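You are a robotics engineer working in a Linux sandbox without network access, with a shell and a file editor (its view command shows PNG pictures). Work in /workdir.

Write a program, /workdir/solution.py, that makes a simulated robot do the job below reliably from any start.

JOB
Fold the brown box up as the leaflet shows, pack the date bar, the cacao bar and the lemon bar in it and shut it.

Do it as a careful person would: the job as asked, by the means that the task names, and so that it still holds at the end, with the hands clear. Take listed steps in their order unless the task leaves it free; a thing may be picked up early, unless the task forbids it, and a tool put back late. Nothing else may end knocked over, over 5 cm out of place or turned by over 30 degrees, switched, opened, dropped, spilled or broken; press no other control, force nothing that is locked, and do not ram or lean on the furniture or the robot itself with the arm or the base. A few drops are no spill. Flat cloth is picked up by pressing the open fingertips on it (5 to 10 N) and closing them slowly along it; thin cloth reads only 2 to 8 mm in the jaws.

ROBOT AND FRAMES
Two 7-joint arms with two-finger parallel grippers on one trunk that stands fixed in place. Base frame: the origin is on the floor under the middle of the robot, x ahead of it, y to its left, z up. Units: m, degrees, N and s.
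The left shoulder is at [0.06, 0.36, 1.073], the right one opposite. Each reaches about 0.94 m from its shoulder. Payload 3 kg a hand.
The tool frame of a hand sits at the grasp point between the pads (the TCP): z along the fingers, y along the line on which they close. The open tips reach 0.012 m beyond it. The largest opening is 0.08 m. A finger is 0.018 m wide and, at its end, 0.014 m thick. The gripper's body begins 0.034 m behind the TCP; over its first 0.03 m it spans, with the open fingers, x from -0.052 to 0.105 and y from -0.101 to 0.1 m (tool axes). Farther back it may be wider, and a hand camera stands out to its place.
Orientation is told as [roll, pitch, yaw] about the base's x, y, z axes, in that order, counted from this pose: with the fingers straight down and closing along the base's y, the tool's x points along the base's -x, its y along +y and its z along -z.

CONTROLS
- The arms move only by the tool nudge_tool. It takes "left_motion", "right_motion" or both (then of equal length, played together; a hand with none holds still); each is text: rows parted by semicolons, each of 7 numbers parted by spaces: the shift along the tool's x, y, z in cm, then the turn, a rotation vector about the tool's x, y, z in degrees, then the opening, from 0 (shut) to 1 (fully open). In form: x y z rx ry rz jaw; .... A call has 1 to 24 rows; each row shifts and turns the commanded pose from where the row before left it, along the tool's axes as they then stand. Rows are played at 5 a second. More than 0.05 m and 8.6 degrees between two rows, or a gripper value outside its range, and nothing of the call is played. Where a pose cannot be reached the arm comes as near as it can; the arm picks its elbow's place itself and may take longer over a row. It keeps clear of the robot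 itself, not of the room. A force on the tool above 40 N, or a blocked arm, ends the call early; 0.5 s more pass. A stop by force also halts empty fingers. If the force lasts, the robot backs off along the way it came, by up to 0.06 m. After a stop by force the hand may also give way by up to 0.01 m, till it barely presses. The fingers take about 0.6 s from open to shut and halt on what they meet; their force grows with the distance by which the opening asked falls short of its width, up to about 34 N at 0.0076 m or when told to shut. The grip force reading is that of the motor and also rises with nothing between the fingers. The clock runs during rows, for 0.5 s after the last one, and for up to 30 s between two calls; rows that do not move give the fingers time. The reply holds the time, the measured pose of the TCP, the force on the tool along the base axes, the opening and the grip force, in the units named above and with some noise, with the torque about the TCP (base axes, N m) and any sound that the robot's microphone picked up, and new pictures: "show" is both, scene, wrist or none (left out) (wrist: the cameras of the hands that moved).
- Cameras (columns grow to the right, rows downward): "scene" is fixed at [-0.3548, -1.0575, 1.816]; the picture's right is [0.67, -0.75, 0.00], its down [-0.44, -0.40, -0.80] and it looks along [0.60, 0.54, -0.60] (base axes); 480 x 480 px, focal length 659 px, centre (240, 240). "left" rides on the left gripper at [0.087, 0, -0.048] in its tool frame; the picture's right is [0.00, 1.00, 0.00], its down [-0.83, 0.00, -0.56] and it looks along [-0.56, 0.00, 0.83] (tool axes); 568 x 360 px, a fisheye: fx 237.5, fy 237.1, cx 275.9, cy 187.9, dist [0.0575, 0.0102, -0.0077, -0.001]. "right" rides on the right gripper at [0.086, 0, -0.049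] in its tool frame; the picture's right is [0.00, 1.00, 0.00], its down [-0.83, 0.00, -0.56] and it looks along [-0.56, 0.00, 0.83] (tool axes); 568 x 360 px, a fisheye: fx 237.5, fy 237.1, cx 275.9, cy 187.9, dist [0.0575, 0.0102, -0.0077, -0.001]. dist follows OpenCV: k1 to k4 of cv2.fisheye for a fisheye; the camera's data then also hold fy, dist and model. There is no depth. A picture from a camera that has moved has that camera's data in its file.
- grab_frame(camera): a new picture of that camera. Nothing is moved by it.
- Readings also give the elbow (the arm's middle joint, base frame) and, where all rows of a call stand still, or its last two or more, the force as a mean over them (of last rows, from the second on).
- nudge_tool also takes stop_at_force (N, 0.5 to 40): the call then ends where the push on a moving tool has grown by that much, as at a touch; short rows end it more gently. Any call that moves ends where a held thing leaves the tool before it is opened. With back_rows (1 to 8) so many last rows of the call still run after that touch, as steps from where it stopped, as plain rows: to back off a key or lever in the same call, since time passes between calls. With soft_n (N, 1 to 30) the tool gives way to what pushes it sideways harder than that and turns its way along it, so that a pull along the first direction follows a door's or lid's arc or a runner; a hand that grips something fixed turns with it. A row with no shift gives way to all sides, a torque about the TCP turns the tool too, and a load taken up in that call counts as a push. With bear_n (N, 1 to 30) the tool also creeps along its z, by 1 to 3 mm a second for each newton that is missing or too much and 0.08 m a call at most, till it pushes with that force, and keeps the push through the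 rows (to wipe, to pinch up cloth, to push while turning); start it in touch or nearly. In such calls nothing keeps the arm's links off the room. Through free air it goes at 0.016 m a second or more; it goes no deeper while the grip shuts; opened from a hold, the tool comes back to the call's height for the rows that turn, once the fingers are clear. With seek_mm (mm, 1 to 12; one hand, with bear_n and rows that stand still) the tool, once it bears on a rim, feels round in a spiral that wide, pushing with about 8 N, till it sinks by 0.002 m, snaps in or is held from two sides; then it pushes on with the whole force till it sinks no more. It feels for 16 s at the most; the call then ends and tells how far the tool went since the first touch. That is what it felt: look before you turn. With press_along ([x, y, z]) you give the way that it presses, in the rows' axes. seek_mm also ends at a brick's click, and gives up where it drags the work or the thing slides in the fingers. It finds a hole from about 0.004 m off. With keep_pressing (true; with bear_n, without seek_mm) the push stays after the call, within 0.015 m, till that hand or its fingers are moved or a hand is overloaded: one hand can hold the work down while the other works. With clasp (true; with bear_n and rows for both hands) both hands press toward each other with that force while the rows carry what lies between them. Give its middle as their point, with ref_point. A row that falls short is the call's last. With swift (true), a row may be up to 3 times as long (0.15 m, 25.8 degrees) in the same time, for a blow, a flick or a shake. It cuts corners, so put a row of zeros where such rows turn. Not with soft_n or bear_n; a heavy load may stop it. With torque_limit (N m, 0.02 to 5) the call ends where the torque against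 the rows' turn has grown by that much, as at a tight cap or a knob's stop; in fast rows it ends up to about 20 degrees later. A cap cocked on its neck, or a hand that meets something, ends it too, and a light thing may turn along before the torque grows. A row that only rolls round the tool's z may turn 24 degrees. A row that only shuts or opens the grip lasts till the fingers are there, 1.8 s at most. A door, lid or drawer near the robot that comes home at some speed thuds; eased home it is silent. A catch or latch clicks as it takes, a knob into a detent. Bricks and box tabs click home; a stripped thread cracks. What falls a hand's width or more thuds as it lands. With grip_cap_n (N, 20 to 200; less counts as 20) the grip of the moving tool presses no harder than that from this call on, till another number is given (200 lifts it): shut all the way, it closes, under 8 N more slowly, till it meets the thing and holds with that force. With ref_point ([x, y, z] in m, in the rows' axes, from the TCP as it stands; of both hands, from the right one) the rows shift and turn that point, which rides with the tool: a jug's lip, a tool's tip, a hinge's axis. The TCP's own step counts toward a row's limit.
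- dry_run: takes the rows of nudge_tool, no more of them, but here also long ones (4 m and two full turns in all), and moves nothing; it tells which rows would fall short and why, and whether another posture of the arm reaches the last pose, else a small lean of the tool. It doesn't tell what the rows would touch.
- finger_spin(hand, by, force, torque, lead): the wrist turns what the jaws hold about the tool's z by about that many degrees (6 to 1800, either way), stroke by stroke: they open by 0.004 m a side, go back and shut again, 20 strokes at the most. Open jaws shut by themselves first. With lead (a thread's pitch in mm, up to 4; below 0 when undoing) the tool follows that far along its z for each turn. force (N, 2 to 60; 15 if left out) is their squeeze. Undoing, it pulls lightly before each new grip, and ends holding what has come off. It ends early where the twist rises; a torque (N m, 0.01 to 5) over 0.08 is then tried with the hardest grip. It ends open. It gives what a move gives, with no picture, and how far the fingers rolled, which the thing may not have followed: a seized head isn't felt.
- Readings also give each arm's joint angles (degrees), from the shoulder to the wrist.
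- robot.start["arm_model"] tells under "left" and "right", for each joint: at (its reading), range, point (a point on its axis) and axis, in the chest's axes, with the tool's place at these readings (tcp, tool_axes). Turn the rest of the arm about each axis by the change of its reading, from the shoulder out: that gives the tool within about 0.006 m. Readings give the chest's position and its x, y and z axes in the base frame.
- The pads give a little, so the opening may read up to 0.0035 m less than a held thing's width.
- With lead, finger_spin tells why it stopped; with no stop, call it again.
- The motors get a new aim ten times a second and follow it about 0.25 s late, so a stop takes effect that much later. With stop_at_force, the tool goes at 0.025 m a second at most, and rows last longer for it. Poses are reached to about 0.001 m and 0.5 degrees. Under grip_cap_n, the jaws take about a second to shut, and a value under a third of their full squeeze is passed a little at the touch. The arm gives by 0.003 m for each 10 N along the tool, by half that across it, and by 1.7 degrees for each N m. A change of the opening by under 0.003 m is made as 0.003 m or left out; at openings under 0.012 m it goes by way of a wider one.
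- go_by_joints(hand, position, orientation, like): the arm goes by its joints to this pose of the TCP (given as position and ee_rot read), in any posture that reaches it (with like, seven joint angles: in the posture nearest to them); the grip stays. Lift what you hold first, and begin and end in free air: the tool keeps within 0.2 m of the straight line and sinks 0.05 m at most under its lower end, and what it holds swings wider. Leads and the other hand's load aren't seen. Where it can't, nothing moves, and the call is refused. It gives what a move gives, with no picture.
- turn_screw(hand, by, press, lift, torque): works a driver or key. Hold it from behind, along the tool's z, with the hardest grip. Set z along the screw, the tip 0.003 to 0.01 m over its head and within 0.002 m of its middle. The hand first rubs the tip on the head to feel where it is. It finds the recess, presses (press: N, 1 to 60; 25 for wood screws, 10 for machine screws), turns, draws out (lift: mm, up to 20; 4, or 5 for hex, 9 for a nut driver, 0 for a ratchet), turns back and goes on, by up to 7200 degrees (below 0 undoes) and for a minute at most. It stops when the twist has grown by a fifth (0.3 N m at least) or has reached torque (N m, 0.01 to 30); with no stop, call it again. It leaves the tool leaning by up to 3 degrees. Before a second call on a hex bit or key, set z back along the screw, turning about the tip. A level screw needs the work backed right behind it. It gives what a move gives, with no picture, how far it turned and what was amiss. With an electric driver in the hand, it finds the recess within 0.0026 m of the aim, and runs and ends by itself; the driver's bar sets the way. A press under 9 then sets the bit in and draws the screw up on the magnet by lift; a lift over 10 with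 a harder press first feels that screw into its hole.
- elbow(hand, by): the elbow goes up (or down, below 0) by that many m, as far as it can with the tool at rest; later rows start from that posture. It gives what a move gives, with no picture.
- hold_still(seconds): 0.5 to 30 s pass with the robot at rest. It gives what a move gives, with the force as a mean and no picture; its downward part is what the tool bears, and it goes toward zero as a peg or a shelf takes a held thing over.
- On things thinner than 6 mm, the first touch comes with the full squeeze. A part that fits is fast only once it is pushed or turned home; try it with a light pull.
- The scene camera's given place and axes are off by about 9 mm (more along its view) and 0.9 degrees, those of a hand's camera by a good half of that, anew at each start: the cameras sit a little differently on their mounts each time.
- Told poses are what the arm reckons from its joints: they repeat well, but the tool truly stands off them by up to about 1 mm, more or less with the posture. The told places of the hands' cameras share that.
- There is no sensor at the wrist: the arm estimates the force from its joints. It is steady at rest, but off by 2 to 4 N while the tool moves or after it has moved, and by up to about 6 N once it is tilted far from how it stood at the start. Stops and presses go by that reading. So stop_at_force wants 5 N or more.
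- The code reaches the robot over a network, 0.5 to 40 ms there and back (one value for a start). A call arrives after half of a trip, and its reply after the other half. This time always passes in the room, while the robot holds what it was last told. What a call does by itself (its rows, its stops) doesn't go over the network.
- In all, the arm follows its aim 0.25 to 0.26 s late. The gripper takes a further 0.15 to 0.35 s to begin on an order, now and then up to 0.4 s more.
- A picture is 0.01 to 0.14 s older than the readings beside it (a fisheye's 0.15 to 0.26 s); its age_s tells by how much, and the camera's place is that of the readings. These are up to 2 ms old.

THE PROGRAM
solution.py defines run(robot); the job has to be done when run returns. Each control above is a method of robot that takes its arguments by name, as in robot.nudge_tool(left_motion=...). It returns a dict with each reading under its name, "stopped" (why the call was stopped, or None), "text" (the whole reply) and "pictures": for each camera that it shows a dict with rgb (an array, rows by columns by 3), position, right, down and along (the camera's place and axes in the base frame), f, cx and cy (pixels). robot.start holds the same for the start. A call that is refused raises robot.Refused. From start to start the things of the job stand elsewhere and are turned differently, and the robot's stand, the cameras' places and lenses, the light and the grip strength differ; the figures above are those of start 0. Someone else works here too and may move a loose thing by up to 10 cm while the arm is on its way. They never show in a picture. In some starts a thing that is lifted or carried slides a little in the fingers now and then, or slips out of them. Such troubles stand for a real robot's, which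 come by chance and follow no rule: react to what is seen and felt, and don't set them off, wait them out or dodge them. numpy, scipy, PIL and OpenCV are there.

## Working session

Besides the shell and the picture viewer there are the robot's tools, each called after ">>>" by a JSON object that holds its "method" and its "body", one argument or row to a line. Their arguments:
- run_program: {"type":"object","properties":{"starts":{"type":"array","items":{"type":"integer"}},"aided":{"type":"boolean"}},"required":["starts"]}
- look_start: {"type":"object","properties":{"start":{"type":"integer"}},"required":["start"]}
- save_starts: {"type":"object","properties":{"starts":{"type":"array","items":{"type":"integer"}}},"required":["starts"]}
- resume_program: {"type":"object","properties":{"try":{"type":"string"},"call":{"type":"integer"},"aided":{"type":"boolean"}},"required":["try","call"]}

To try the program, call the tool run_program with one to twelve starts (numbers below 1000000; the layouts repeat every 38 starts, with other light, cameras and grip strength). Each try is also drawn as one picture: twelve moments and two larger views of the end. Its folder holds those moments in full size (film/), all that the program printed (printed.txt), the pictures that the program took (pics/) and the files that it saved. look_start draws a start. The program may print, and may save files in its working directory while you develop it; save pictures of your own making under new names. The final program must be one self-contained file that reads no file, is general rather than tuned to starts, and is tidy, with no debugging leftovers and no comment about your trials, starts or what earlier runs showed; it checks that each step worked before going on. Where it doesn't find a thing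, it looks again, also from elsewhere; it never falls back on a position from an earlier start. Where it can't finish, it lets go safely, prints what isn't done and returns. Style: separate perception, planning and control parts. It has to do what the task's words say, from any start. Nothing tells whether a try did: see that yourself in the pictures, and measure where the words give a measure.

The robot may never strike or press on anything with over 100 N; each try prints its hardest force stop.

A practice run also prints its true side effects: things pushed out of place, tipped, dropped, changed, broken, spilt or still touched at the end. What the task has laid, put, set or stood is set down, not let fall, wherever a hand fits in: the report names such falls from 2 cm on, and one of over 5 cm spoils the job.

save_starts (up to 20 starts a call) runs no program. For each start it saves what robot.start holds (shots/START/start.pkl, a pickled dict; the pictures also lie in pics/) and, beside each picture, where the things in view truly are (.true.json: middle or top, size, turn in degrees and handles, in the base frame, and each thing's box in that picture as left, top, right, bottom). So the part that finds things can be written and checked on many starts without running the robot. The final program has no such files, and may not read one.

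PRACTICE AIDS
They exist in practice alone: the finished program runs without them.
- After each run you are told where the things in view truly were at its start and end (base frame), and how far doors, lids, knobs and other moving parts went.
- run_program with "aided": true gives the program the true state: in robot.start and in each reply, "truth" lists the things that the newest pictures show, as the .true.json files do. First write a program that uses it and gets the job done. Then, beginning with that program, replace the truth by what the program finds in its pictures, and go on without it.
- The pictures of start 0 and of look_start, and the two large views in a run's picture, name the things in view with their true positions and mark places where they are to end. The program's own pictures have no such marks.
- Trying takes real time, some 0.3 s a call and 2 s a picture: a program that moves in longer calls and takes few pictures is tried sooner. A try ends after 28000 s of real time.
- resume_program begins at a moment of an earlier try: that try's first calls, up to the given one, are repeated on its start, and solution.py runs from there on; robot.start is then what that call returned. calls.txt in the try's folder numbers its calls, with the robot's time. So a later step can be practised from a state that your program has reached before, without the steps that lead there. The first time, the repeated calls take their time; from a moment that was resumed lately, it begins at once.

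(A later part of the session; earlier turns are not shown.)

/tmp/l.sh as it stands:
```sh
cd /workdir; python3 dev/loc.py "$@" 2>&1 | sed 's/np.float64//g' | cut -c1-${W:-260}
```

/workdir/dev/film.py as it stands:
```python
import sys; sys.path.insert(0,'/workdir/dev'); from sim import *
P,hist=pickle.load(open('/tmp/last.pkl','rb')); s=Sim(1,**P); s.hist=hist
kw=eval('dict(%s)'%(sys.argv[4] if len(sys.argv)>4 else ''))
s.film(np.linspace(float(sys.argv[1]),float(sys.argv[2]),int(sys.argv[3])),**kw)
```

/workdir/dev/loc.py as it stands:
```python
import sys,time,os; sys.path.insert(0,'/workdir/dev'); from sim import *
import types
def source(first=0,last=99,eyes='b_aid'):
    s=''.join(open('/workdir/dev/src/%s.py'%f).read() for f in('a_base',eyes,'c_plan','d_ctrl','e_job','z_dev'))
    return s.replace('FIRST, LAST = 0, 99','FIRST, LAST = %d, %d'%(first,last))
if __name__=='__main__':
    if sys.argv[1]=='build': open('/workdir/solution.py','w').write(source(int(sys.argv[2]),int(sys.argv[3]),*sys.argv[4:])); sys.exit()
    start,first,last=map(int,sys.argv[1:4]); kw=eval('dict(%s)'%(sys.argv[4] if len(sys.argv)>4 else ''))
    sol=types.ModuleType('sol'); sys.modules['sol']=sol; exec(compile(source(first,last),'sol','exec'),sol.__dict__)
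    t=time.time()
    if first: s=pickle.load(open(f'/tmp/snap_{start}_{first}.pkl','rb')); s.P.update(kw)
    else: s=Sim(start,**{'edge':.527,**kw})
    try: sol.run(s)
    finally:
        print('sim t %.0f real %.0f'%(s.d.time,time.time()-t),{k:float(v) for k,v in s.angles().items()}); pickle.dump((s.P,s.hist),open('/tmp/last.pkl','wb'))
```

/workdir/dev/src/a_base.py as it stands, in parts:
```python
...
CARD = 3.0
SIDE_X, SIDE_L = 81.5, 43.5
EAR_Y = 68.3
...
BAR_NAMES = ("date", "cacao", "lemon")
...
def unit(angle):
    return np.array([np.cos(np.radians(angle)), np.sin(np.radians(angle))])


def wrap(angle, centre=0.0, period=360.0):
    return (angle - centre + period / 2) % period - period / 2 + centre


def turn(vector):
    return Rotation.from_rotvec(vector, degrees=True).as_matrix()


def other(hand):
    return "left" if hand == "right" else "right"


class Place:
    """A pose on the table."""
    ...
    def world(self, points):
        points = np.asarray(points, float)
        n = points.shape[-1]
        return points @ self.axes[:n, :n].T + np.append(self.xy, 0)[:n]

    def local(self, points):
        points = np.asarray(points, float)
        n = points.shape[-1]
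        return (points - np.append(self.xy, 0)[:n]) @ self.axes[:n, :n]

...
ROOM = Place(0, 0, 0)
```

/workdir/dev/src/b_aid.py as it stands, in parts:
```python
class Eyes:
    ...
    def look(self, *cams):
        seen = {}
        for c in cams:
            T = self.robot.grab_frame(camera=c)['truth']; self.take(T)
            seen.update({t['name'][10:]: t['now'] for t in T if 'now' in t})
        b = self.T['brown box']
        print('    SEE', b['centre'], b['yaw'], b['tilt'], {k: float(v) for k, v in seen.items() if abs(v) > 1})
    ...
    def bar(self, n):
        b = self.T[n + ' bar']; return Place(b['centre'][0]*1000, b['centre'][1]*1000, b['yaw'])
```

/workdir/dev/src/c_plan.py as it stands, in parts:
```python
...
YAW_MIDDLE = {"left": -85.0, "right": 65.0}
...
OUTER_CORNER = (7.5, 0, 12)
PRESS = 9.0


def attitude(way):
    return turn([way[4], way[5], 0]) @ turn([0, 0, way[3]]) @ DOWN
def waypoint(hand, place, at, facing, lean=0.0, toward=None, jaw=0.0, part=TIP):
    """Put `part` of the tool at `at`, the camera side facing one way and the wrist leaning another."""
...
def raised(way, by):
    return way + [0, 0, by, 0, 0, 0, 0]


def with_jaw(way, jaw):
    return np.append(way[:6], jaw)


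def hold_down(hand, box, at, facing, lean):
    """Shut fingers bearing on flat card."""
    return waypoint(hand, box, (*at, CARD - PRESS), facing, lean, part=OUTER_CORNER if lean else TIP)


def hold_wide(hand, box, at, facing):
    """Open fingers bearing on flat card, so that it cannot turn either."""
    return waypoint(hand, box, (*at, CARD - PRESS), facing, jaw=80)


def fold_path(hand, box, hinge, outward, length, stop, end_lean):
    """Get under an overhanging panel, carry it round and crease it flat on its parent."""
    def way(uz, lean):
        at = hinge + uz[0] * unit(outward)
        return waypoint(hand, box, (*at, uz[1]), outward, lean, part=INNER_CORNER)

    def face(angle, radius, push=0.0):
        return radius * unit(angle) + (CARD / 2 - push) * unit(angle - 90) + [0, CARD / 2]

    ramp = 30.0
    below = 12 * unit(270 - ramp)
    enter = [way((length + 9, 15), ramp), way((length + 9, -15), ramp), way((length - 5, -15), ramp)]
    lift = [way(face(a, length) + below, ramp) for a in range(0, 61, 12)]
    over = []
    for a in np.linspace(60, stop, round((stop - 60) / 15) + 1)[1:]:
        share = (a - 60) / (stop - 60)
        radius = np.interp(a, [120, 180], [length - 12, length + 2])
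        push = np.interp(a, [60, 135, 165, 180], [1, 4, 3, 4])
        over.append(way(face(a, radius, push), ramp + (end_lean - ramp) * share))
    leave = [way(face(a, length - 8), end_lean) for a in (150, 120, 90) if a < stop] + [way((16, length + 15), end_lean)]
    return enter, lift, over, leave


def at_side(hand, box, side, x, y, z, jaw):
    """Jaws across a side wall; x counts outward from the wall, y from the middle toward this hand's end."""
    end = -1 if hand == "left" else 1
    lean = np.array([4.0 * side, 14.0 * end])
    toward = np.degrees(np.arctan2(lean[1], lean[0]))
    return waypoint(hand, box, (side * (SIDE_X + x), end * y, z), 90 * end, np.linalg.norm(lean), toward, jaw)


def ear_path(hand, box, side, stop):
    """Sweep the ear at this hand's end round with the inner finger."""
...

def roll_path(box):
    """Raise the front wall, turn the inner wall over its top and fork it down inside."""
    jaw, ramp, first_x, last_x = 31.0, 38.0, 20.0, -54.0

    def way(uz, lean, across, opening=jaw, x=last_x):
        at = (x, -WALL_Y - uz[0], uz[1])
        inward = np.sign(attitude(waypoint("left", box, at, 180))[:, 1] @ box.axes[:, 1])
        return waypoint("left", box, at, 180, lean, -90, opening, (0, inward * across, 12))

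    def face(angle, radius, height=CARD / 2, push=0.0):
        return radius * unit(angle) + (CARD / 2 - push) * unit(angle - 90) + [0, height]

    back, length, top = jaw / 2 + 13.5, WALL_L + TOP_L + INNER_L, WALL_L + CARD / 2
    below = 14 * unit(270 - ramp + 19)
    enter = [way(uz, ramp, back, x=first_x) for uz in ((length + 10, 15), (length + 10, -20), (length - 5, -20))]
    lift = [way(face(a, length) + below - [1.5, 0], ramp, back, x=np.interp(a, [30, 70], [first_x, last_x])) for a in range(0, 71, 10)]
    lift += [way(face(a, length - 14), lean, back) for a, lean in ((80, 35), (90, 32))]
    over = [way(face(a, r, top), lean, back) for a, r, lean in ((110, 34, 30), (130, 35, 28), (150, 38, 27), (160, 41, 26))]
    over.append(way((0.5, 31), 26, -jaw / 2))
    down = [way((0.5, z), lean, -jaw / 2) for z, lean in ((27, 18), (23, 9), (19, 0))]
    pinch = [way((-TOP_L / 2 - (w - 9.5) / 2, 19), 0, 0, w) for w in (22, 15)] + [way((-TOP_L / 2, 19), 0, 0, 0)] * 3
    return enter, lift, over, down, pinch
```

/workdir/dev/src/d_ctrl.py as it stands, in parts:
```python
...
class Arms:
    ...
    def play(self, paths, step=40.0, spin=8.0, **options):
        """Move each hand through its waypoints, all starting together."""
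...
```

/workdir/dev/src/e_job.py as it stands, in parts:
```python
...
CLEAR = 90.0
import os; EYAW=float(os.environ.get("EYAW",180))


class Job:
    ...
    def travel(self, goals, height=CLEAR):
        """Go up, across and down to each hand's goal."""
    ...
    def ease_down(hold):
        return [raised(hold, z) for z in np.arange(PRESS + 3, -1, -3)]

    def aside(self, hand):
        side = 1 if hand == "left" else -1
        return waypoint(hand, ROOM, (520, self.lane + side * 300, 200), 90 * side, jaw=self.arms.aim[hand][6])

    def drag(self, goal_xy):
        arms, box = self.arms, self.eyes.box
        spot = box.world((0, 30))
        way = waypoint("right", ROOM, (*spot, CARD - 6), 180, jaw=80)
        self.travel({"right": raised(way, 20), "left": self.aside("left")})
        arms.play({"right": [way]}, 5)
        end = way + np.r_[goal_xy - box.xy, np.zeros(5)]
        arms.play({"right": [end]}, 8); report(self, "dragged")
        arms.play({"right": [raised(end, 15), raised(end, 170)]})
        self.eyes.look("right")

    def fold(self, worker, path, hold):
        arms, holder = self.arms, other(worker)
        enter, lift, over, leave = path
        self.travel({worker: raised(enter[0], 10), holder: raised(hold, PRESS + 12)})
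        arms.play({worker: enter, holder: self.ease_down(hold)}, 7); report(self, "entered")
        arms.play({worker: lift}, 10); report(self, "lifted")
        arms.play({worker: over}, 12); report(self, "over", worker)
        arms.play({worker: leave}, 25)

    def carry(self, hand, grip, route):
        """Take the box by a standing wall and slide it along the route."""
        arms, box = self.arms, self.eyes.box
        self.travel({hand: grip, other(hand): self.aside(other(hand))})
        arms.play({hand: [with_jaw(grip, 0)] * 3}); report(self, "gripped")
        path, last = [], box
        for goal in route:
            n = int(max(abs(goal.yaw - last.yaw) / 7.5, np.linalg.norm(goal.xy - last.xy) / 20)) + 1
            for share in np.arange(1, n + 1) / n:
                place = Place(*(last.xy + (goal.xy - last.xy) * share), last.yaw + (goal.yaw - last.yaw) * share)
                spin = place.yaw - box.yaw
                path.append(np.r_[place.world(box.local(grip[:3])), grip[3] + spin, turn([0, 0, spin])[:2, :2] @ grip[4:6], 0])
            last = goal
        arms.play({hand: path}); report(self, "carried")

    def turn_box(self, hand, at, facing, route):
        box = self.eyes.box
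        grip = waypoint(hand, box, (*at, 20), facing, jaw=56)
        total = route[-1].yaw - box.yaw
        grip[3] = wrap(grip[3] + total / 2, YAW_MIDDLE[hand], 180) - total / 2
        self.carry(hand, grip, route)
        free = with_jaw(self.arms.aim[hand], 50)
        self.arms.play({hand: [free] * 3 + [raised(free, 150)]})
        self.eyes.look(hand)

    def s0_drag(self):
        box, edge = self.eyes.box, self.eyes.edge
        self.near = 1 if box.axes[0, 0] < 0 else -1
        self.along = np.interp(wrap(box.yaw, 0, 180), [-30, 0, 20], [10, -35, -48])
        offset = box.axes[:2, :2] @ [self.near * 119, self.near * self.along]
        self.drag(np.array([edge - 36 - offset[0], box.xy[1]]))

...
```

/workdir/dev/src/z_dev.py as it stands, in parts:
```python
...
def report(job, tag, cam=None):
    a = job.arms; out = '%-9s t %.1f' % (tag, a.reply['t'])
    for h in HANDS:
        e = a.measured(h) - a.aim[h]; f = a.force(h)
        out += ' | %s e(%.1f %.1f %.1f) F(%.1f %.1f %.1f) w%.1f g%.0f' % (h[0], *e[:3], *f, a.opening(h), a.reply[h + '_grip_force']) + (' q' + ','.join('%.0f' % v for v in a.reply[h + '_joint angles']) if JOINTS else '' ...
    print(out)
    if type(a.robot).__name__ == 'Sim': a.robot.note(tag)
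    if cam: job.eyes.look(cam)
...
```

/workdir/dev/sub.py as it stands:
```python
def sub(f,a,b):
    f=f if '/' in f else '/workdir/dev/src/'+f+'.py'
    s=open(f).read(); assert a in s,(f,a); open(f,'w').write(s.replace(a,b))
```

```bash
cd /workdir; cp -r dev/src dev/src_v1; python3 - <<'E'
import sys; sys.path.insert(0,'dev')
from sub import sub
s=open('dev/src/c_plan.py').read()
i=s.index('def hold_wide'); j=s.index('def fold_path')
s=s[:i]+s[j:]
i=s.index('def at_side'); j=s.index('def roll_path')
s=s[:i]+'''def ear_path(hand, box, side, end, stop):
    """Take an ear by its faces and swing it in about its crease on the leaning side wall."""
    lean, radius, height = 14.0, 34.0, 21.0
    slant = turn([0, side * lean, 0])

    def way(angle, jaw, rise=0.0):
        heading = 90 * end + side * end * angle
        at = slant @ [*(radius * unit(heading) + [0, end * EAR_Y]), height + rise] + [side * SIDE_X, 0, CARD / 2]
        return waypoint(hand, box, at, heading + 180, lean, 90 - 90 * side, jaw)

    enter = [way(0, 44, 36), way(0, 44)]
    swing = [way(a, 0) for a in np.linspace(0, stop, round(stop / 7.5) + 1)]
    swing += [way(a, 0) for a in np.linspace(stop, 75, 8)]
    return enter, swing, [way(75, 36)] * 3 + [way(75, 36, 45)]


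def slide_path(grip, box, route):
    """The waypoints of a hand that takes the box along the route."""
    path, last = [], box
    for goal in route:
        n = int(max(abs(goal.yaw - last.yaw) / 7.5, np.linalg.norm(goal.xy - last.xy) / 15)) + 1
        for share in np.arange(1, n + 1) / n:
            place = Place(*(last.xy + (goal.xy - last.xy) * share), last.yaw + (goal.yaw - last.yaw) * share)
            spin = place.yaw - box.yaw
            path.append(np.r_[place.world(box.local(grip[:3])), grip[3] + spin, turn([0, 0, spin])[:2, :2] @ grip[4:6], grip[6]])
        last = goal
    return path


def blank_route(box, goal, edge, limit):
    """Turn the flat blank about the pressing fingers, near the table's edge and to the right of the bars."""
    def about(x, y, yaw):
        return Place(*([x, y] - Place(0, 0, yaw).world(DRAG_SPOT)), yaw)

    yaws = np.linspace(box.yaw, wrap(goal.yaw, box.yaw), 13)
    corners = np.array([(x * s, y) for x, y in BLANK_CORNERS for s in (1, -1)])
    x, y = box.world(DRAG_SPOT)
    y = min(y, limit - max(about(0, 0, yaw).world(corners)[:, 1].max() for yaw in yaws))
    turning = [about(edge + 45 + 25 * abs(unit(yaw)[0]), y, yaw) for yaw in yaws]
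    return [about(x, y, box.yaw), *turning, Place(*goal.xy, yaws[-1])]


'''+s[j:]
s=s.replace('PRESS = 9.0\n','PRESS = 9.0\nDRAG_SPOT = (0, 45)\nBLANK_CORNERS = ((76, -165), (125, -123), (125, 118), (113, 228), (61, 283))\n')
s=s.replace("jaw, ramp, first_x, last_x = 31.0, 38.0, 20.0, -54.0","jaw, ramp, first_x, last_x = 31.0, 38.0, -45.0, -45.0")
open('dev/src/c_plan.py','w').write(s)
s=open('dev/src/e_job.py').read()
i=s.index('    def drag('); 
s=s[:i]+'''    def fold(self, worker, path, hold):
        arms, holder = self.arms, other(worker)
        enter, lift, over, leave = path
        self.travel({worker: raised(enter[0], 10), holder: raised(hold, PRESS + 12)})
        arms.play({worker: enter, holder: self.ease_down(hold)}, 7); report(self, "entered")
        arms.play({worker: lift}, 10); report(self, "lifted")
        arms.play({worker: over}, 12); report(self, "over", worker)
        arms.play({worker: leave}, 25)

    def s0_drag(self):
        arms, eyes = self.arms, self.eyes
        box = eyes.box
        limit = min(eyes.bar(n).world([(x, y) for x in (-17, 17) for y in (-48, 48)])[:, 1].min() for n in BAR_NAMES) - 15
        route = blank_route(box, Place(eyes.edge + 10, self.lane, 270), eyes.edge, limit)
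        press = waypoint("right", box, (*DRAG_SPOT, CARD - 6), 90, jaw=80)
        total = route[-1].yaw - box.yaw
        press[3] = wrap(press[3] + total / 2, YAW_MIDDLE["right"], 180) - total / 2
        self.travel({"right": raised(press, 18), "left": self.aside("left")})
        arms.play({"right": [press]}, 3); report(self, "pressed")
        path = slide_path(press, box, route)
        arms.play({"right": path}); report(self, "dragged")
        arms.play({"right": [raised(path[-1], 15), raised(path[-1], 170)]})
        eyes.look("right")

    def side(self, n):
        box = self.eyes.box
        worker = "right" if n > 0 else "left"
        path = fold_path(worker, box, (n * SIDE_X, -46), 90 - 90 * n, SIDE_L, 139, 26)
        self.fold(worker, path, hold_down(other(worker), box, (-n * 40, 35), 90 + 90 * n, 6))

    def s1_side(self):
        self.side(1)

    def s2_side(self):
        self.side(-1)

    def s3_ears(self):
        arms = self.arms
        for end in (1, -1):
            box = self.eyes.box
            paths = {"left": ear_path("left", box, -1, end, 122), "right": ear_path("right", box, 1, -end, 122)}
            self.travel({hand: path[0][0] for hand, path in paths.items()})
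            arms.play({hand: [path[0][1]] * 2 + [path[1][0]] * 3 for hand, path in paths.items()}, 20); report(self, "gripped", "left")
            arms.play({hand: path[1][:17] for hand, path in paths.items()}); report(self, "swung", "left")
            arms.play({hand: path[1][17:] + path[2] for hand, path in paths.items()}); report(self, "left", "left")

    def s4_roll(self):
        arms, box = self.arms, self.eyes.box
        enter, lift, over, down, pinch = roll_path(box)
        hold = hold_down("right", box, (55, 40), 62, 4)
        self.travel({"left": raised(enter[0], 10), "right": raised(hold, PRESS + 12)})
        arms.play({"left": enter, "right": self.ease_down(hold)}, 7); report(self, "entered")
        arms.play({"left": lift}, 12); report(self, "lifted", "left")
        arms.play({"left": over}, 10); report(self, "over", "left")
        arms.play({"left": down}, 5); report(self, "down", "left")
        arms.play({"left": pinch}, 5); report(self, "pinched", "left")
        free = with_jaw(pinch[-1], 40)
        arms.play({"left": [free] * 3 + [raised(free, 100)]}, 20)
        self.eyes.look("left")


'''
s=s.replace('import os; EYAW=float(os.environ.get("EYAW",180))\n','')
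open('dev/src/e_job.py','w').write(s)
E
bash /tmp/l.sh 1 0 4
```

```text
== s0_drag
pressed   t 5.8 | l e(0.0 0.0 -0.1) F(0.3 0.9 -0.0) w80.0 g0 | r e(0.6 0.2 6.3) F(-1.9 -1.3 10.5) w80.0 g1
dragged   t 12.6 | l e(0.0 0.0 -0.1) F(0.2 1.0 -0.2) w78.7 g5 | r e(-0.3 -1.2 6.3) F(-4.8 -3.2 11.4) w79.9 g2
    SEE [(0.6358), (-0.1937), (0.7415)] -178.2 0.0 {}
== s1_side
   -- hand gap (9,) arm gap (181, 2.5, (6, 4), '18,6,11,130,-1,43,-59', '5,29,9,116,-8,34,-65') touch {} maxF 15
  > stopped in row 9 (right hand): force 45 N; the commanded pose is now the measured one
  > left hand NEAR LIMIT: row 3 short by 0.002 m 0.1 deg q [  37.   77.   13.   30.   -9.   78. -123.]
  > left hand NEAR LIMIT: row 1 short by 0.045 m 5.4 deg q [  42.   79.    4.   35.    0.   65. -136.]
entered   t 22.5 | l e(-33.3 31.1 9.5) F(0.8 -0.6 3.4) w-2.3 g20 | r e(-0.0 0.0 -0.0) F(-0.6 0.9 0.1) w-2.2 g20
lifted    t 24.2 | l e(-31.8 31.2 11.1) F(3.2 -0.8 4.5) w-2.3 g20 | r e(-2.1 -0.2 -1.3) F(-3.8 0.8 -2.6) w-2.3 g20
over      t 25.7 | l e(-32.7 31.3 9.5) F(2.0 -0.9 3.0) w-2.3 g20 | r e(-1.4 0.3 -0.7) F(-3.3 0.6 -0.2) w-2.3 g20
    SEE [(0.6901), (-0.2048), (0.7415)] 175.1 0.0 {'right side': 41.6}
== s2_side
   -- hand gap (0, 15.3, 'left_wrist', 'right_body') arm gap (-24, 25.3, (5, 6), '41,80,4,34,0,63,-135', '47,36,-21,137,1,-14,29') touch {('left_wrist', 'right_body'): ((65.7), 15.7), ('left_block', 'right_body'): ((66.4), 15.7)} maxF 46
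  > stopped in row 4 (right hand): force 61 N; the commanded pose is now the measured one
  > left hand NEAR LIMIT: row 1 short by 0.045 m 5.5 deg q [  42.   79.    4.   35.    0.   65. -136.]
  > stopped in row 3 (right hand): force 47 N; the commanded pose is now the measured one
  > left hand NEAR LIMIT: row 1 short by 0.017 m 1.5 deg q [  39.   76.    6.   35.    1.   69. -138.]
  > left hand NEAR LIMIT: row 1 short by 0.003 m 0.2 deg q [  35.   83.   10.   23.    0.   76. -142.]
  > left hand NEAR LIMIT: row 1 short by 0.160 m 20.7 deg q [  29.   78.    7.   34.    7.   74. -153.]
entered   t 36.9 | l e(-132.0 82.5 47.9) F(1.8 -0.2 0.6) w-2.2 g20 | r e(-0.3 2.2 9.3) F(-4.6 2.3 16.0) w-2.3 g20
  > left hand NEAR LIMIT: row 1 short by 0.162 m 19.6 deg q [  32.   78.    1.   34.   13.   75. -155.]
lifted    t 38.6 | l e(-117.5 73.8 14.3) F(0.6 0.5 -0.4) w-2.2 g20 | r e(-0.1 2.1 9.3) F(-4.2 2.3 15.4) w-2.3 g20
  > left hand NEAR LIMIT: row 1 short by 0.136 m 18.2 deg q [  27.   78.   17.   34.   -3.   77. -150.]
over      t 40.1 | l e(-76.6 62.5 19.4) F(14.1 7.9 7.8) w-2.2 g20 | r e(-1.3 0.4 9.3) F(-7.9 -0.7 16.0) w-2.6 g19
    SEE [(0.6931), (-0.2087), (0.7415)] 175.0 0.0 {'right side': 25.2}
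  > left hand NEAR LIMIT: row 1 short by 0.107 m 14.4 deg q [  29.   78.   15.   34.   -2.   77. -150.]
== s3_ears
   -- hand gap (0, 27.5, 'left_block', 'right_block') arm gap (-31, 27.5, (5, 6), '41,75,4,34,0,69,-135', '39,22,-18,139,2,1,21') touch {('left_block', 'right_block'): ((83.4), 27.7), ('left_block', 'right_body'): ((41.9), 31.7), ('left_body', 'right_body'): (
  > stopped in row 5 (right hand): force 54 N; the commanded pose is now the measured one
  > left hand NEAR LIMIT: row 1 short by 0.128 m 17.2 deg q [  21.   78.   35.   34.  -22.   78. -145.]
  > stopped in row 2 (right hand): force 42 N; the commanded pose is now the measured one
  > left hand NEAR LIMIT: row 1 short by 0.004 m 0.2 deg q [  29.   82.   30.   22.  -19.   81. -118.]
  > stopped in row 2 (right hand): force 49 N; the commanded pose is now the measured one
  > left hand NEAR LIMIT: row 1 short by 0.002 m 0.1 deg q [  31.   77.   17.   30.   -7.   78. -115.]
gripped   t 44.9 | l e(0.0 0.0 0.0) F(-0.4 1.3 0.0) w43.8 g20 | r e(0.0 0.0 0.0) F(-0.1 -2.2 0.5) w43.6 g20
    SEE [(0.6933), (-0.2087), (0.7415)] 175.0 0.0 {'right side': 25.2}
  > stopped in row 2 (right hand): force 46 N; the commanded pose is now the measured one
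  > left hand NEAR LIMIT: row 1 short by 0.005 m 0.3 deg q [  34.   82.   10.   21.   -2.   82. -110.]
swung     t 45.8 | l e(0.0 0.0 0.0) F(-0.2 0.1 0.9) w-2.2 g20 | r e(0.0 0.0 0.0) F(0.6 -1.3 -0.1) w-2.2 g20
    SEE [(0.6933), (-0.2087), (0.7415)] 175.0 0.0 {'right side': 25.2}
  > stopped in row 3 (right hand): force 44 N; the commanded pose is now the measured one
  > left hand NEAR LIMIT: row 1 short by 0.001 m 0.1 deg q [  34.   78.    9.   29.   -1.   78. -112.]
left      t 47.0 | l e(0.0 0.0 0.0) F(-0.0 0.7 -0.2) w-2.2 g20 | r e(0.0 0.0 0.0) F(0.1 -1.0 0.2) w-2.2 g20
    SEE [(0.6933), (-0.2087), (0.7415)] 175.0 0.0 {'right side': 25.2}
  > left hand NEAR LIMIT: row 3 short by 0.002 m 0.1 deg q [  34.   80.    7.   23.    0.   81. -119.]
  > left hand NEAR LIMIT: row 1 short by 0.057 m 7.5 deg q [30. 74.  7. 35.  0. 74. 46.]
  > left hand NEAR LIMIT: row 1 short by 0.091 m 11.9 deg q [ 29.  74.   6.  35.   0.  73. 117.]
  > left hand NEAR LIMIT: row 1 short by 0.163 m 19.8 deg q [ 32.  75.   0.  35.   6.  74. 115.]
gripped   t 57.8 | l e(-70.3 42.6 45.3) F(0.7 -1.3 0.8) w-2.2 g20 | r e(-0.0 -0.1 -0.0) F(-0.9 -0.0 1.1) w-2.2 g20
    SEE [(0.7215), (-0.2065), (0.7415)] 178.2 0.0 {'right side': 25.2}
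  > left hand NEAR LIMIT: row 1 short by 0.163 m 19.1 deg q [ 30.  75.   6.  35.   0.  75. 117.]
  > left hand NEAR LIMIT: row 1 short by 0.158 m 18.7 deg q [ 30.  75.   6.  35.   0.  75. -37.]
  > left hand NEAR LIMIT: row 1 short by 0.160 m 20.0 deg q [  29.   75.   11.   35.   -7.   76. -205.]
  > left hand NEAR LIMIT: row 1 short by 0.153 m 18.6 deg q [  37.   75.   -6.   35.   13.   75. -142.]
swung     t 75.4 | l e(-65.1 50.1 38.6) F(0.2 0.5 0.1) w-2.2 g20 | r e(-0.0 -0.1 0.0) F(0.1 -1.1 -1.0) w-2.2 g20
    SEE [(0.7215), (-0.2065), (0.7415)] 178.2 0.0 {'right side': 25.3}
  > left hand NEAR LIMIT: row 1 short by 0.160 m 19.2 deg q [  37.   75.   -6.   35.   13.   75. -121.]
left      t 78.5 | l e(-59.9 41.3 -5.2) F(-0.4 -0.2 -1.2) w38.1 g20 | r e(-0.1 -0.1 -0.2) F(0.3 0.1 -0.8) w35.2 g19
    SEE [(0.7215), (-0.2065), (0.7415)] 178.2 0.0 {'right side': 25.2}
== s4_roll
   -- hand gap (0, 42.1, 'left_block', 'right_body') arm gap (-5, 46.5, (6, 6), '35,76,8,32,0,73,-128', '21,34,-8,118,2,16,15') touch {('left_block', 'right_body'): ((54.3), 42.5)} maxF 62
  > left hand NEAR LIMIT: row 1 short by 0.141 m 18.3 deg q [  31.   75.    5.   35.    4.   73. -166.]
  > left hand NEAR LIMIT: row 1 short by 0.048 m 5.5 deg q [  10.   81.   34.   35.    0.   60. -164.]
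  > stopped in row 6 (left hand): force 41 N; the commanded pose is now the measured one
  > left hand NEAR LIMIT: row 1 short by 0.048 m 5.2 deg q [  12.   85.   29.   35.    6.   57. -168.]
entered   t 84.0 | l e(0.0 0.0 0.0) F(0.2 -0.3 2.4) w31.0 g0 | r e(0.0 0.0 0.0) F(0.6 -0.6 0.9) w-2.2 g20
  > stopped in row 4 (left hand): force 41 N; the commanded pose is now the measured one
lifted    t 85.3 | l e(0.0 0.0 0.0) F(0.0 -0.3 1.9) w31.0 g0 | r e(0.0 0.0 0.0) F(0.5 -0.4 0.7) w-2.2 g20
    SEE [(0.7215), (-0.2065), (0.7415)] 178.2 0.0 {'right side': 25.2}
  > left hand NEAR LIMIT: row 10 short by 0.002 m 0.1 deg q [  23.   86.   20.   24.   10.   59. -163.]
over      t 89.4 | l e(-18.7 12.8 2.9) F(-0.1 1.1 0.5) w30.3 g19 | r e(0.0 0.0 0.0) F(0.4 0.2 0.7) w-2.2 g20
    SEE [(0.7215), (-0.2065), (0.7415)] 178.2 0.0 {'right side': 25.2}
  > left hand NEAR LIMIT: row 1 short by 0.025 m 1.9 deg q [  27.   88.   22.   21.   -0.   59. -156.]
down      t 91.1 | l e(-39.9 32.5 14.0) F(7.8 1.1 7.5) w30.3 g21 | r e(-2.3 -0.3 0.0) F(-4.0 -1.1 1.3) w-2.4 g20
    SEE [(0.7198), (-0.2067), (0.7415)] 178.2 0.0 {'right side': 25.2}
  > left hand NEAR LIMIT: row 1 short by 0.054 m 5.4 deg q [  35.   86.    1.   21.   -1.   67. -146.]
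pinched   t 92.8 | l e(-39.4 28.4 8.6) F(2.8 -1.1 2.2) w-2.2 g20 | r e(-2.0 0.4 0.0) F(-3.1 0.3 1.7) w-2.2 g20
    SEE [(0.7201), (-0.2062), (0.7415)] 178.2 0.0 {'right side': 25.2}
  > left hand NEAR LIMIT: row 1 short by 0.050 m 5.0 deg q [  35.   86.   -0.   21.   -0.   68. -147.]
    SEE [(0.7201), (-0.2062), (0.7415)] 178.2 0.0 {'right side': 25.2}
   -- hand gap (0, 90.5, 'left_body', 'right_block') arm gap (45, 90.7, (6, 6), '35,86,1,21,-2,67,-145', '-2,42,12,110,-12,25,-42') touch {('left_body', 'table'): ((21.4), 84.7), ('left_body', 'right_block'): ((15.1), 90.5)} maxF 45
sim t 95 real 38 {'right side': 25.2, 'left side': -0.0, 'right front ear': -0.0, 'left front ear': -0.0, 'right back ear': -0.0, 'left back ear': 0.0, 'front wall': 0.0, 'wall top': -0.0, 'inner wall': -0.0, 'back wall': 0.0, 'lid': 0.0, 'right lid wing': -0.
```

```bash
cd /workdir; python3 - <<'E'
import sys; sys.path.insert(0,'dev')
from sub import sub
s=open('dev/src/c_plan.py').read()
i=s.index('def blank_route'); j=s.index('def roll_path')
s=s[:i]+s[j:]
s=s.replace('DRAG_SPOT = (0, 45)\nBLANK_CORNERS = ((76, -165), (125, -123), (125, 118), (113, 228), (61, 283))\n','')
open('dev/src/c_plan.py','w').write(s)
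s=open('dev/src/e_job.py').read()
i=s.index('    def s0_drag'); j=s.index('    def s3_ears')
s=s[:i]+'''    def carry(self, at, facing, route):
        """Take the box by a standing wall and slide it along the route."""
        arms, box = self.arms, self.eyes.box
        grip = waypoint("right", box, (*at, 20), facing, jaw=56)
        total = route[-1].yaw - box.yaw
        grip[3] = wrap(grip[3] + total / 2, YAW_MIDDLE["right"], 180) - total / 2
        self.travel({"right": grip, "left": self.aside("left")})
        arms.play({"right": [with_jaw(grip, 0)] * 3}); report(self, "gripped")
        path = slide_path(with_jaw(grip, 0), box, route)
        arms.play({"right": path}); report(self, "carried")
        free = with_jaw(path[-1], 50)
        arms.play({"right": [free] * 3 + [raised(free, 150)]})
        self.eyes.look("right")

    def s0_drag(self):
        arms, eyes = self.arms, self.eyes
        box = eyes.box
        self.near = 1 if box.axes[0, 0] < 0 else -1
        self.along = np.interp(wrap(box.yaw, 0, 180), [-30, 0, 20], [10, -35, -48])
        limit = min(eyes.bar(n).world([(x, y) for x in (-17, 17) for y in (-48, 48)])[:, 1].min() for n in BAR_NAMES) - 10
        y = min(self.lane, limit - (182 if self.near > 0 else 290))
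        x = eyes.edge - 36 - (box.axes[:2, :2] @ [self.near * 119, self.near * self.along])[0]
        route = [Place(box.xy[0], min(y, box.xy[1]), box.yaw), Place(x, y, box.yaw)]
        press = waypoint("right", ROOM, (*box.world((0, 30)), CARD - 6), 180, jaw=80)
        self.travel({"right": raised(press, 18), "left": self.aside("left")})
        arms.play({"right": [press]}, 4); report(self, "pressed")
        path = slide_path(press, box, route)
        arms.play({"right": path}, 8); report(self, "dragged")
        arms.play({"right": [raised(path[-1], 15), raised(path[-1], 170)]})
        eyes.look("right")

    def s1_side(self):
        box, n = self.eyes.box, self.near
        outward = 90 - 90 * n
        path = fold_path("left", box, (n * SIDE_X, n * self.along), outward, SIDE_L, 139, 28)
        self.fold("left", path, hold_down("right", box, (-n * 40, n * 55), outward + 115, 15))
        self.eyes.look("right")
        box = self.eyes.box
        x, yaw = min(self.eyes.edge + 10, 535), wrap(270, box.yaw)
        self.carry((n * SIDE_X, 20), 90, [Place(x, box.xy[1], (box.yaw + yaw) / 2), Place(x, self.lane, yaw)])

    def s2_side(self):
        box, n = self.eyes.box, -self.near
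        worker = "right" if n > 0 else "left"
        path = fold_path(worker, box, (n * SIDE_X, -46), 90 - 90 * n, SIDE_L, 139, 26)
        self.fold(worker, path, hold_down(other(worker), box, (-n * 40, 35), 90 + 90 * n, 6))
        self.eyes.look("right")

'''+s[j:]
open('dev/src/e_job.py','w').write(s)
E
bash /tmp/l.sh 1 0 4
```

```text
== s0_drag
pressed   t 5.6 | l e(0.0 0.0 -0.1) F(-0.0 1.5 0.7) w80.0 g0 | r e(0.7 0.2 6.2) F(-1.7 -0.3 9.4) w80.0 g0
dragged   t 8.5 | l e(0.0 0.0 -0.1) F(0.2 1.3 0.6) w78.3 g19 | r e(4.0 0.2 6.3) F(4.1 -0.3 8.0) w80.0 g0
    SEE [(0.6182), (-0.1857), (0.7415)] 175.6 0.0 {}
== s1_side
   -- hand gap (9,) arm gap (160, 2.5, (6, 4), '18,6,11,130,-1,43,-59', '14,29,1,115,-1,34,16') touch {} maxF 10
entered   t 17.1 | l e(-0.1 0.2 -0.3) F(-1.1 0.9 -0.1) w-2.2 g20 | r e(0.8 0.1 9.2) F(-3.1 -1.3 15.3) w-2.1 g20
lifted    t 18.8 | l e(-2.2 1.4 -1.6) F(-4.8 3.0 -1.0) w-2.3 g20 | r e(3.0 0.0 9.3) F(-0.2 -1.2 14.2) w-2.3 g20
over      t 20.3 | l e(-3.3 -1.0 1.8) F(-7.7 0.1 3.4) w-2.2 g20 | r e(3.3 0.0 9.3) F(0.7 -1.2 13.9) w-2.3 g20
    SEE [(0.6253), (-0.1863), (0.7415)] 174.0 0.0 {'right side': 130.6}
    SEE [(0.6265), (-0.1857), (0.7415)] 173.3 0.0 {'right side': 67.6}
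gripped   t 26.9 | l e(0.0 0.0 -0.1) F(-0.4 -0.8 -0.7) w-2.2 g20 | r e(0.3 -0.0 0.3) F(-0.2 -0.5 1.7) w3.0 g32
carried   t 30.2 | l e(0.0 0.0 -0.1) F(-0.3 -1.0 -0.6) w-2.2 g20 | r e(0.2 -0.0 0.3) F(-0.6 -0.1 1.5) w3.0 g32
    SEE [(0.5344), (-0.1905), (0.7415)] -90.4 0.0 {'right side': 67.6}
== s2_side
   -- hand gap (29, 20.1, 'left_body', 'right_body') arm gap (48, 19.9, (6, 5), '58,49,-13,98,-35,16,79', '-8,43,17,109,4,32,-109') touch {} maxF 15
entered   t 38.6 | l e(-0.0 0.2 -0.2) F(0.5 1.1 -0.5) w-2.2 g20 | r e(0.7 0.1 9.3) F(-3.4 0.3 16.6) w-2.1 g20
lifted    t 40.3 | l e(-0.7 2.4 -1.0) F(-1.9 4.6 -0.9) w-2.3 g20 | r e(1.0 -0.4 9.3) F(-2.8 -0.7 16.2) w-2.1 g20
over      t 41.8 | l e(1.1 5.0 2.6) F(-1.0 11.0 6.7) w-2.3 g20 | r e(1.8 -1.2 9.3) F(-2.4 -1.6 15.8) w-2.2 g20
    SEE [(0.5353), (-0.1939), (0.7415)] -89.2 0.0 {'right side': 67.6, 'left side': 131.8, 'left front ear': -2.2, 'left back ear': -2.3}
    SEE [(0.5352), (-0.194), (0.7415)] -89.1 0.0 {'right side': 67.6, 'left side': 68.3}
== s3_ears
   -- hand gap (57, 41.5, 'left_block', 'right_block') arm gap (51, 41.3, (6, 4), '28,43,21,113,31,8,-78', '2,33,10,129,0,15,-78') touch {} maxF 16
gripped   t 49.2 | l e(-0.3 -0.4 -0.0) F(-0.2 -0.3 1.7) w3.0 g32 | r e(0.5 0.3 0.2) F(0.0 0.5 1.3) w3.0 g32
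    SEE [(0.536), (-0.1939), (0.7416)] -89.4 0.3 {'right side': 76.0, 'left side': 76.0}
swung     t 56.8 | l e(0.7 0.8 -0.5) F(1.6 0.1 0.7) w3.0 g32 | r e(-0.2 -0.5 0.6) F(-1.9 -0.4 1.5) w3.0 g32
    SEE [(0.5352), (-0.1942), (0.7418)] -89.0 0.2 {'right side': 76.5, 'left side': 75.8, 'right front ear': 121.9, 'left back ear': 122.0}
left      t 59.9 | l e(-0.1 0.2 -0.7) F(-0.5 -0.7 -0.3) w37.6 g21 | r e(0.0 -0.1 -0.1) F(-0.4 -0.1 0.1) w37.2 g21
    SEE [(0.5355), (-0.1946), (0.7415)] -89.3 0.0 {'right side': 67.7, 'left side': 68.4, 'right front ear': 63.0, 'left back ear': 63.0}
gripped   t 65.6 | l e(0.5 -0.5 -0.0) F(0.5 -0.6 0.5) w3.0 g32 | r e(-0.3 0.8 0.3) F(-1.2 1.9 0.7) w3.0 g32
    SEE [(0.5365), (-0.1944), (0.7415)] -88.6 0.1 {'right side': 75.9, 'left side': 76.0, 'right front ear': 63.0, 'left back ear': 63.1}
swung     t 73.2 | l e(-0.6 0.8 0.0) F(-2.8 1.5 0.1) w3.0 g32 | r e(1.0 -1.1 0.1) F(2.1 -0.9 -0.2) w3.0 g32
    SEE [(0.5352), (-0.194), (0.7417)] -89.3 0.1 {'right side': 75.9, 'left side': 76.3, 'right front ear': 63.0, 'left front ear': 122.0, 'right back ear': 121.8, 'left back ear': 63.1}
left      t 76.3 | l e(-0.1 0.1 -0.5) F(0.4 -0.8 -0.6) w33.7 g20 | r e(-0.0 0.1 -0.2) F(-0.3 1.2 -1.4) w34.9 g21
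    SEE [(0.5357), (-0.1933), (0.7415)] -89.0 0.0 {'right side': 67.8, 'left side': 68.5, 'right front ear': 63.0, 'left front ear': 63.0, 'right back ear': 62.9, 'left back ear': 63.0}
== s4_roll
   -- hand gap (19, 61.9, 'left_body', 'right_body') arm gap (49, 73.9, (6, 4), '48,39,1,110,22,20,-44', '-7,30,17,127,14,21,-112') touch {} maxF 15
entered   t 82.6 | l e(-0.1 0.1 -0.2) F(-1.3 0.2 0.7) w29.5 g13 | r e(0.7 0.2 9.1) F(-3.4 -1.0 16.3) w-2.2 g20
lifted    t 86.9 | l e(0.0 0.0 -0.2) F(-0.6 0.0 -0.4) w29.4 g8 | r e(2.7 -0.3 9.1) F(-0.3 -1.4 15.1) w-2.2 g20
    SEE [(0.5415), (-0.1942), (0.7415)] -90.0 0.0 {'right side': 67.8, 'left side': 68.5, 'right front ear': 63.0, 'left front ear': 63.0, 'right back ear': 62.9, 'left back ear': 63.0}
over      t 89.2 | l e(0.0 -0.1 -0.1) F(-0.5 0.2 1.0) w31.7 g19 | r e(3.3 0.3 9.1) F(0.6 -0.2 14.8) w-2.3 g20
    SEE [(0.5493), (-0.1904), (0.7415)] -96.0 0.0 {'right side': 67.8, 'left side': 68.0, 'right front ear': 63.0, 'left front ear': 63.6, 'right back ear': 62.9, 'left back ear': 63.1}
down      t 90.9 | l e(-0.0 -0.0 -0.2) F(-0.9 -0.1 0.8) w29.3 g4 | r e(3.3 0.4 9.1) F(0.2 -0.1 14.8) w-2.3 g20
    SEE [(0.551), (-0.1896), (0.7415)] -97.4 0.0 {'right side': 67.8, 'left side': 68.3, 'right front ear': 63.0, 'left front ear': 62.7, 'right back ear': 62.9, 'left back ear': 63.0}
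pinched   t 92.6 | l e(0.0 0.1 -0.3) F(0.9 0.4 0.3) w-2.2 g20 | r e(3.3 0.5 9.1) F(0.2 -0.3 14.8) w-2.3 g20
    SEE [(0.5515), (-0.1894), (0.7415)] -97.8 0.0 {'right side': 67.8, 'left side': 68.5, 'right front ear': 63.0, 'left front ear': 63.0, 'right back ear': 62.9, 'left back ear': 63.0}
    SEE [(0.5515), (-0.1894), (0.7415)] -97.8 0.0 {'right side': 67.8, 'left side': 68.5, 'right front ear': 63.0, 'left front ear': 63.0, 'right back ear': 62.9, 'left back ear': 63.0}
   -- hand gap (11, 90.5, 'left_body', 'right_body') arm gap (-36, 90.3, (6, 4), '55,43,-5,101,3,33,-39', '2,33,8,127,-6,22,-137') touch {} maxF 16
sim t 95 real 27 {'right side': 67.8, 'left side': 68.5, 'right front ear': 63.0, 'left front ear': 63.0, 'right back ear': 62.9, 'left back ear': 63.0, 'front wall': -0.1, 'wall top': -0.0, 'inner wall': -0.0, 'back wall': 0.0, 'lid': -0.0, 'right lid wing': 
```

```bash
cd /workdir; python3 dev/film.py 80.5 87 12 "az=90,el=5,span=0.36,centre=(.47,-.19,.79)"
```

```text
(no output)
```

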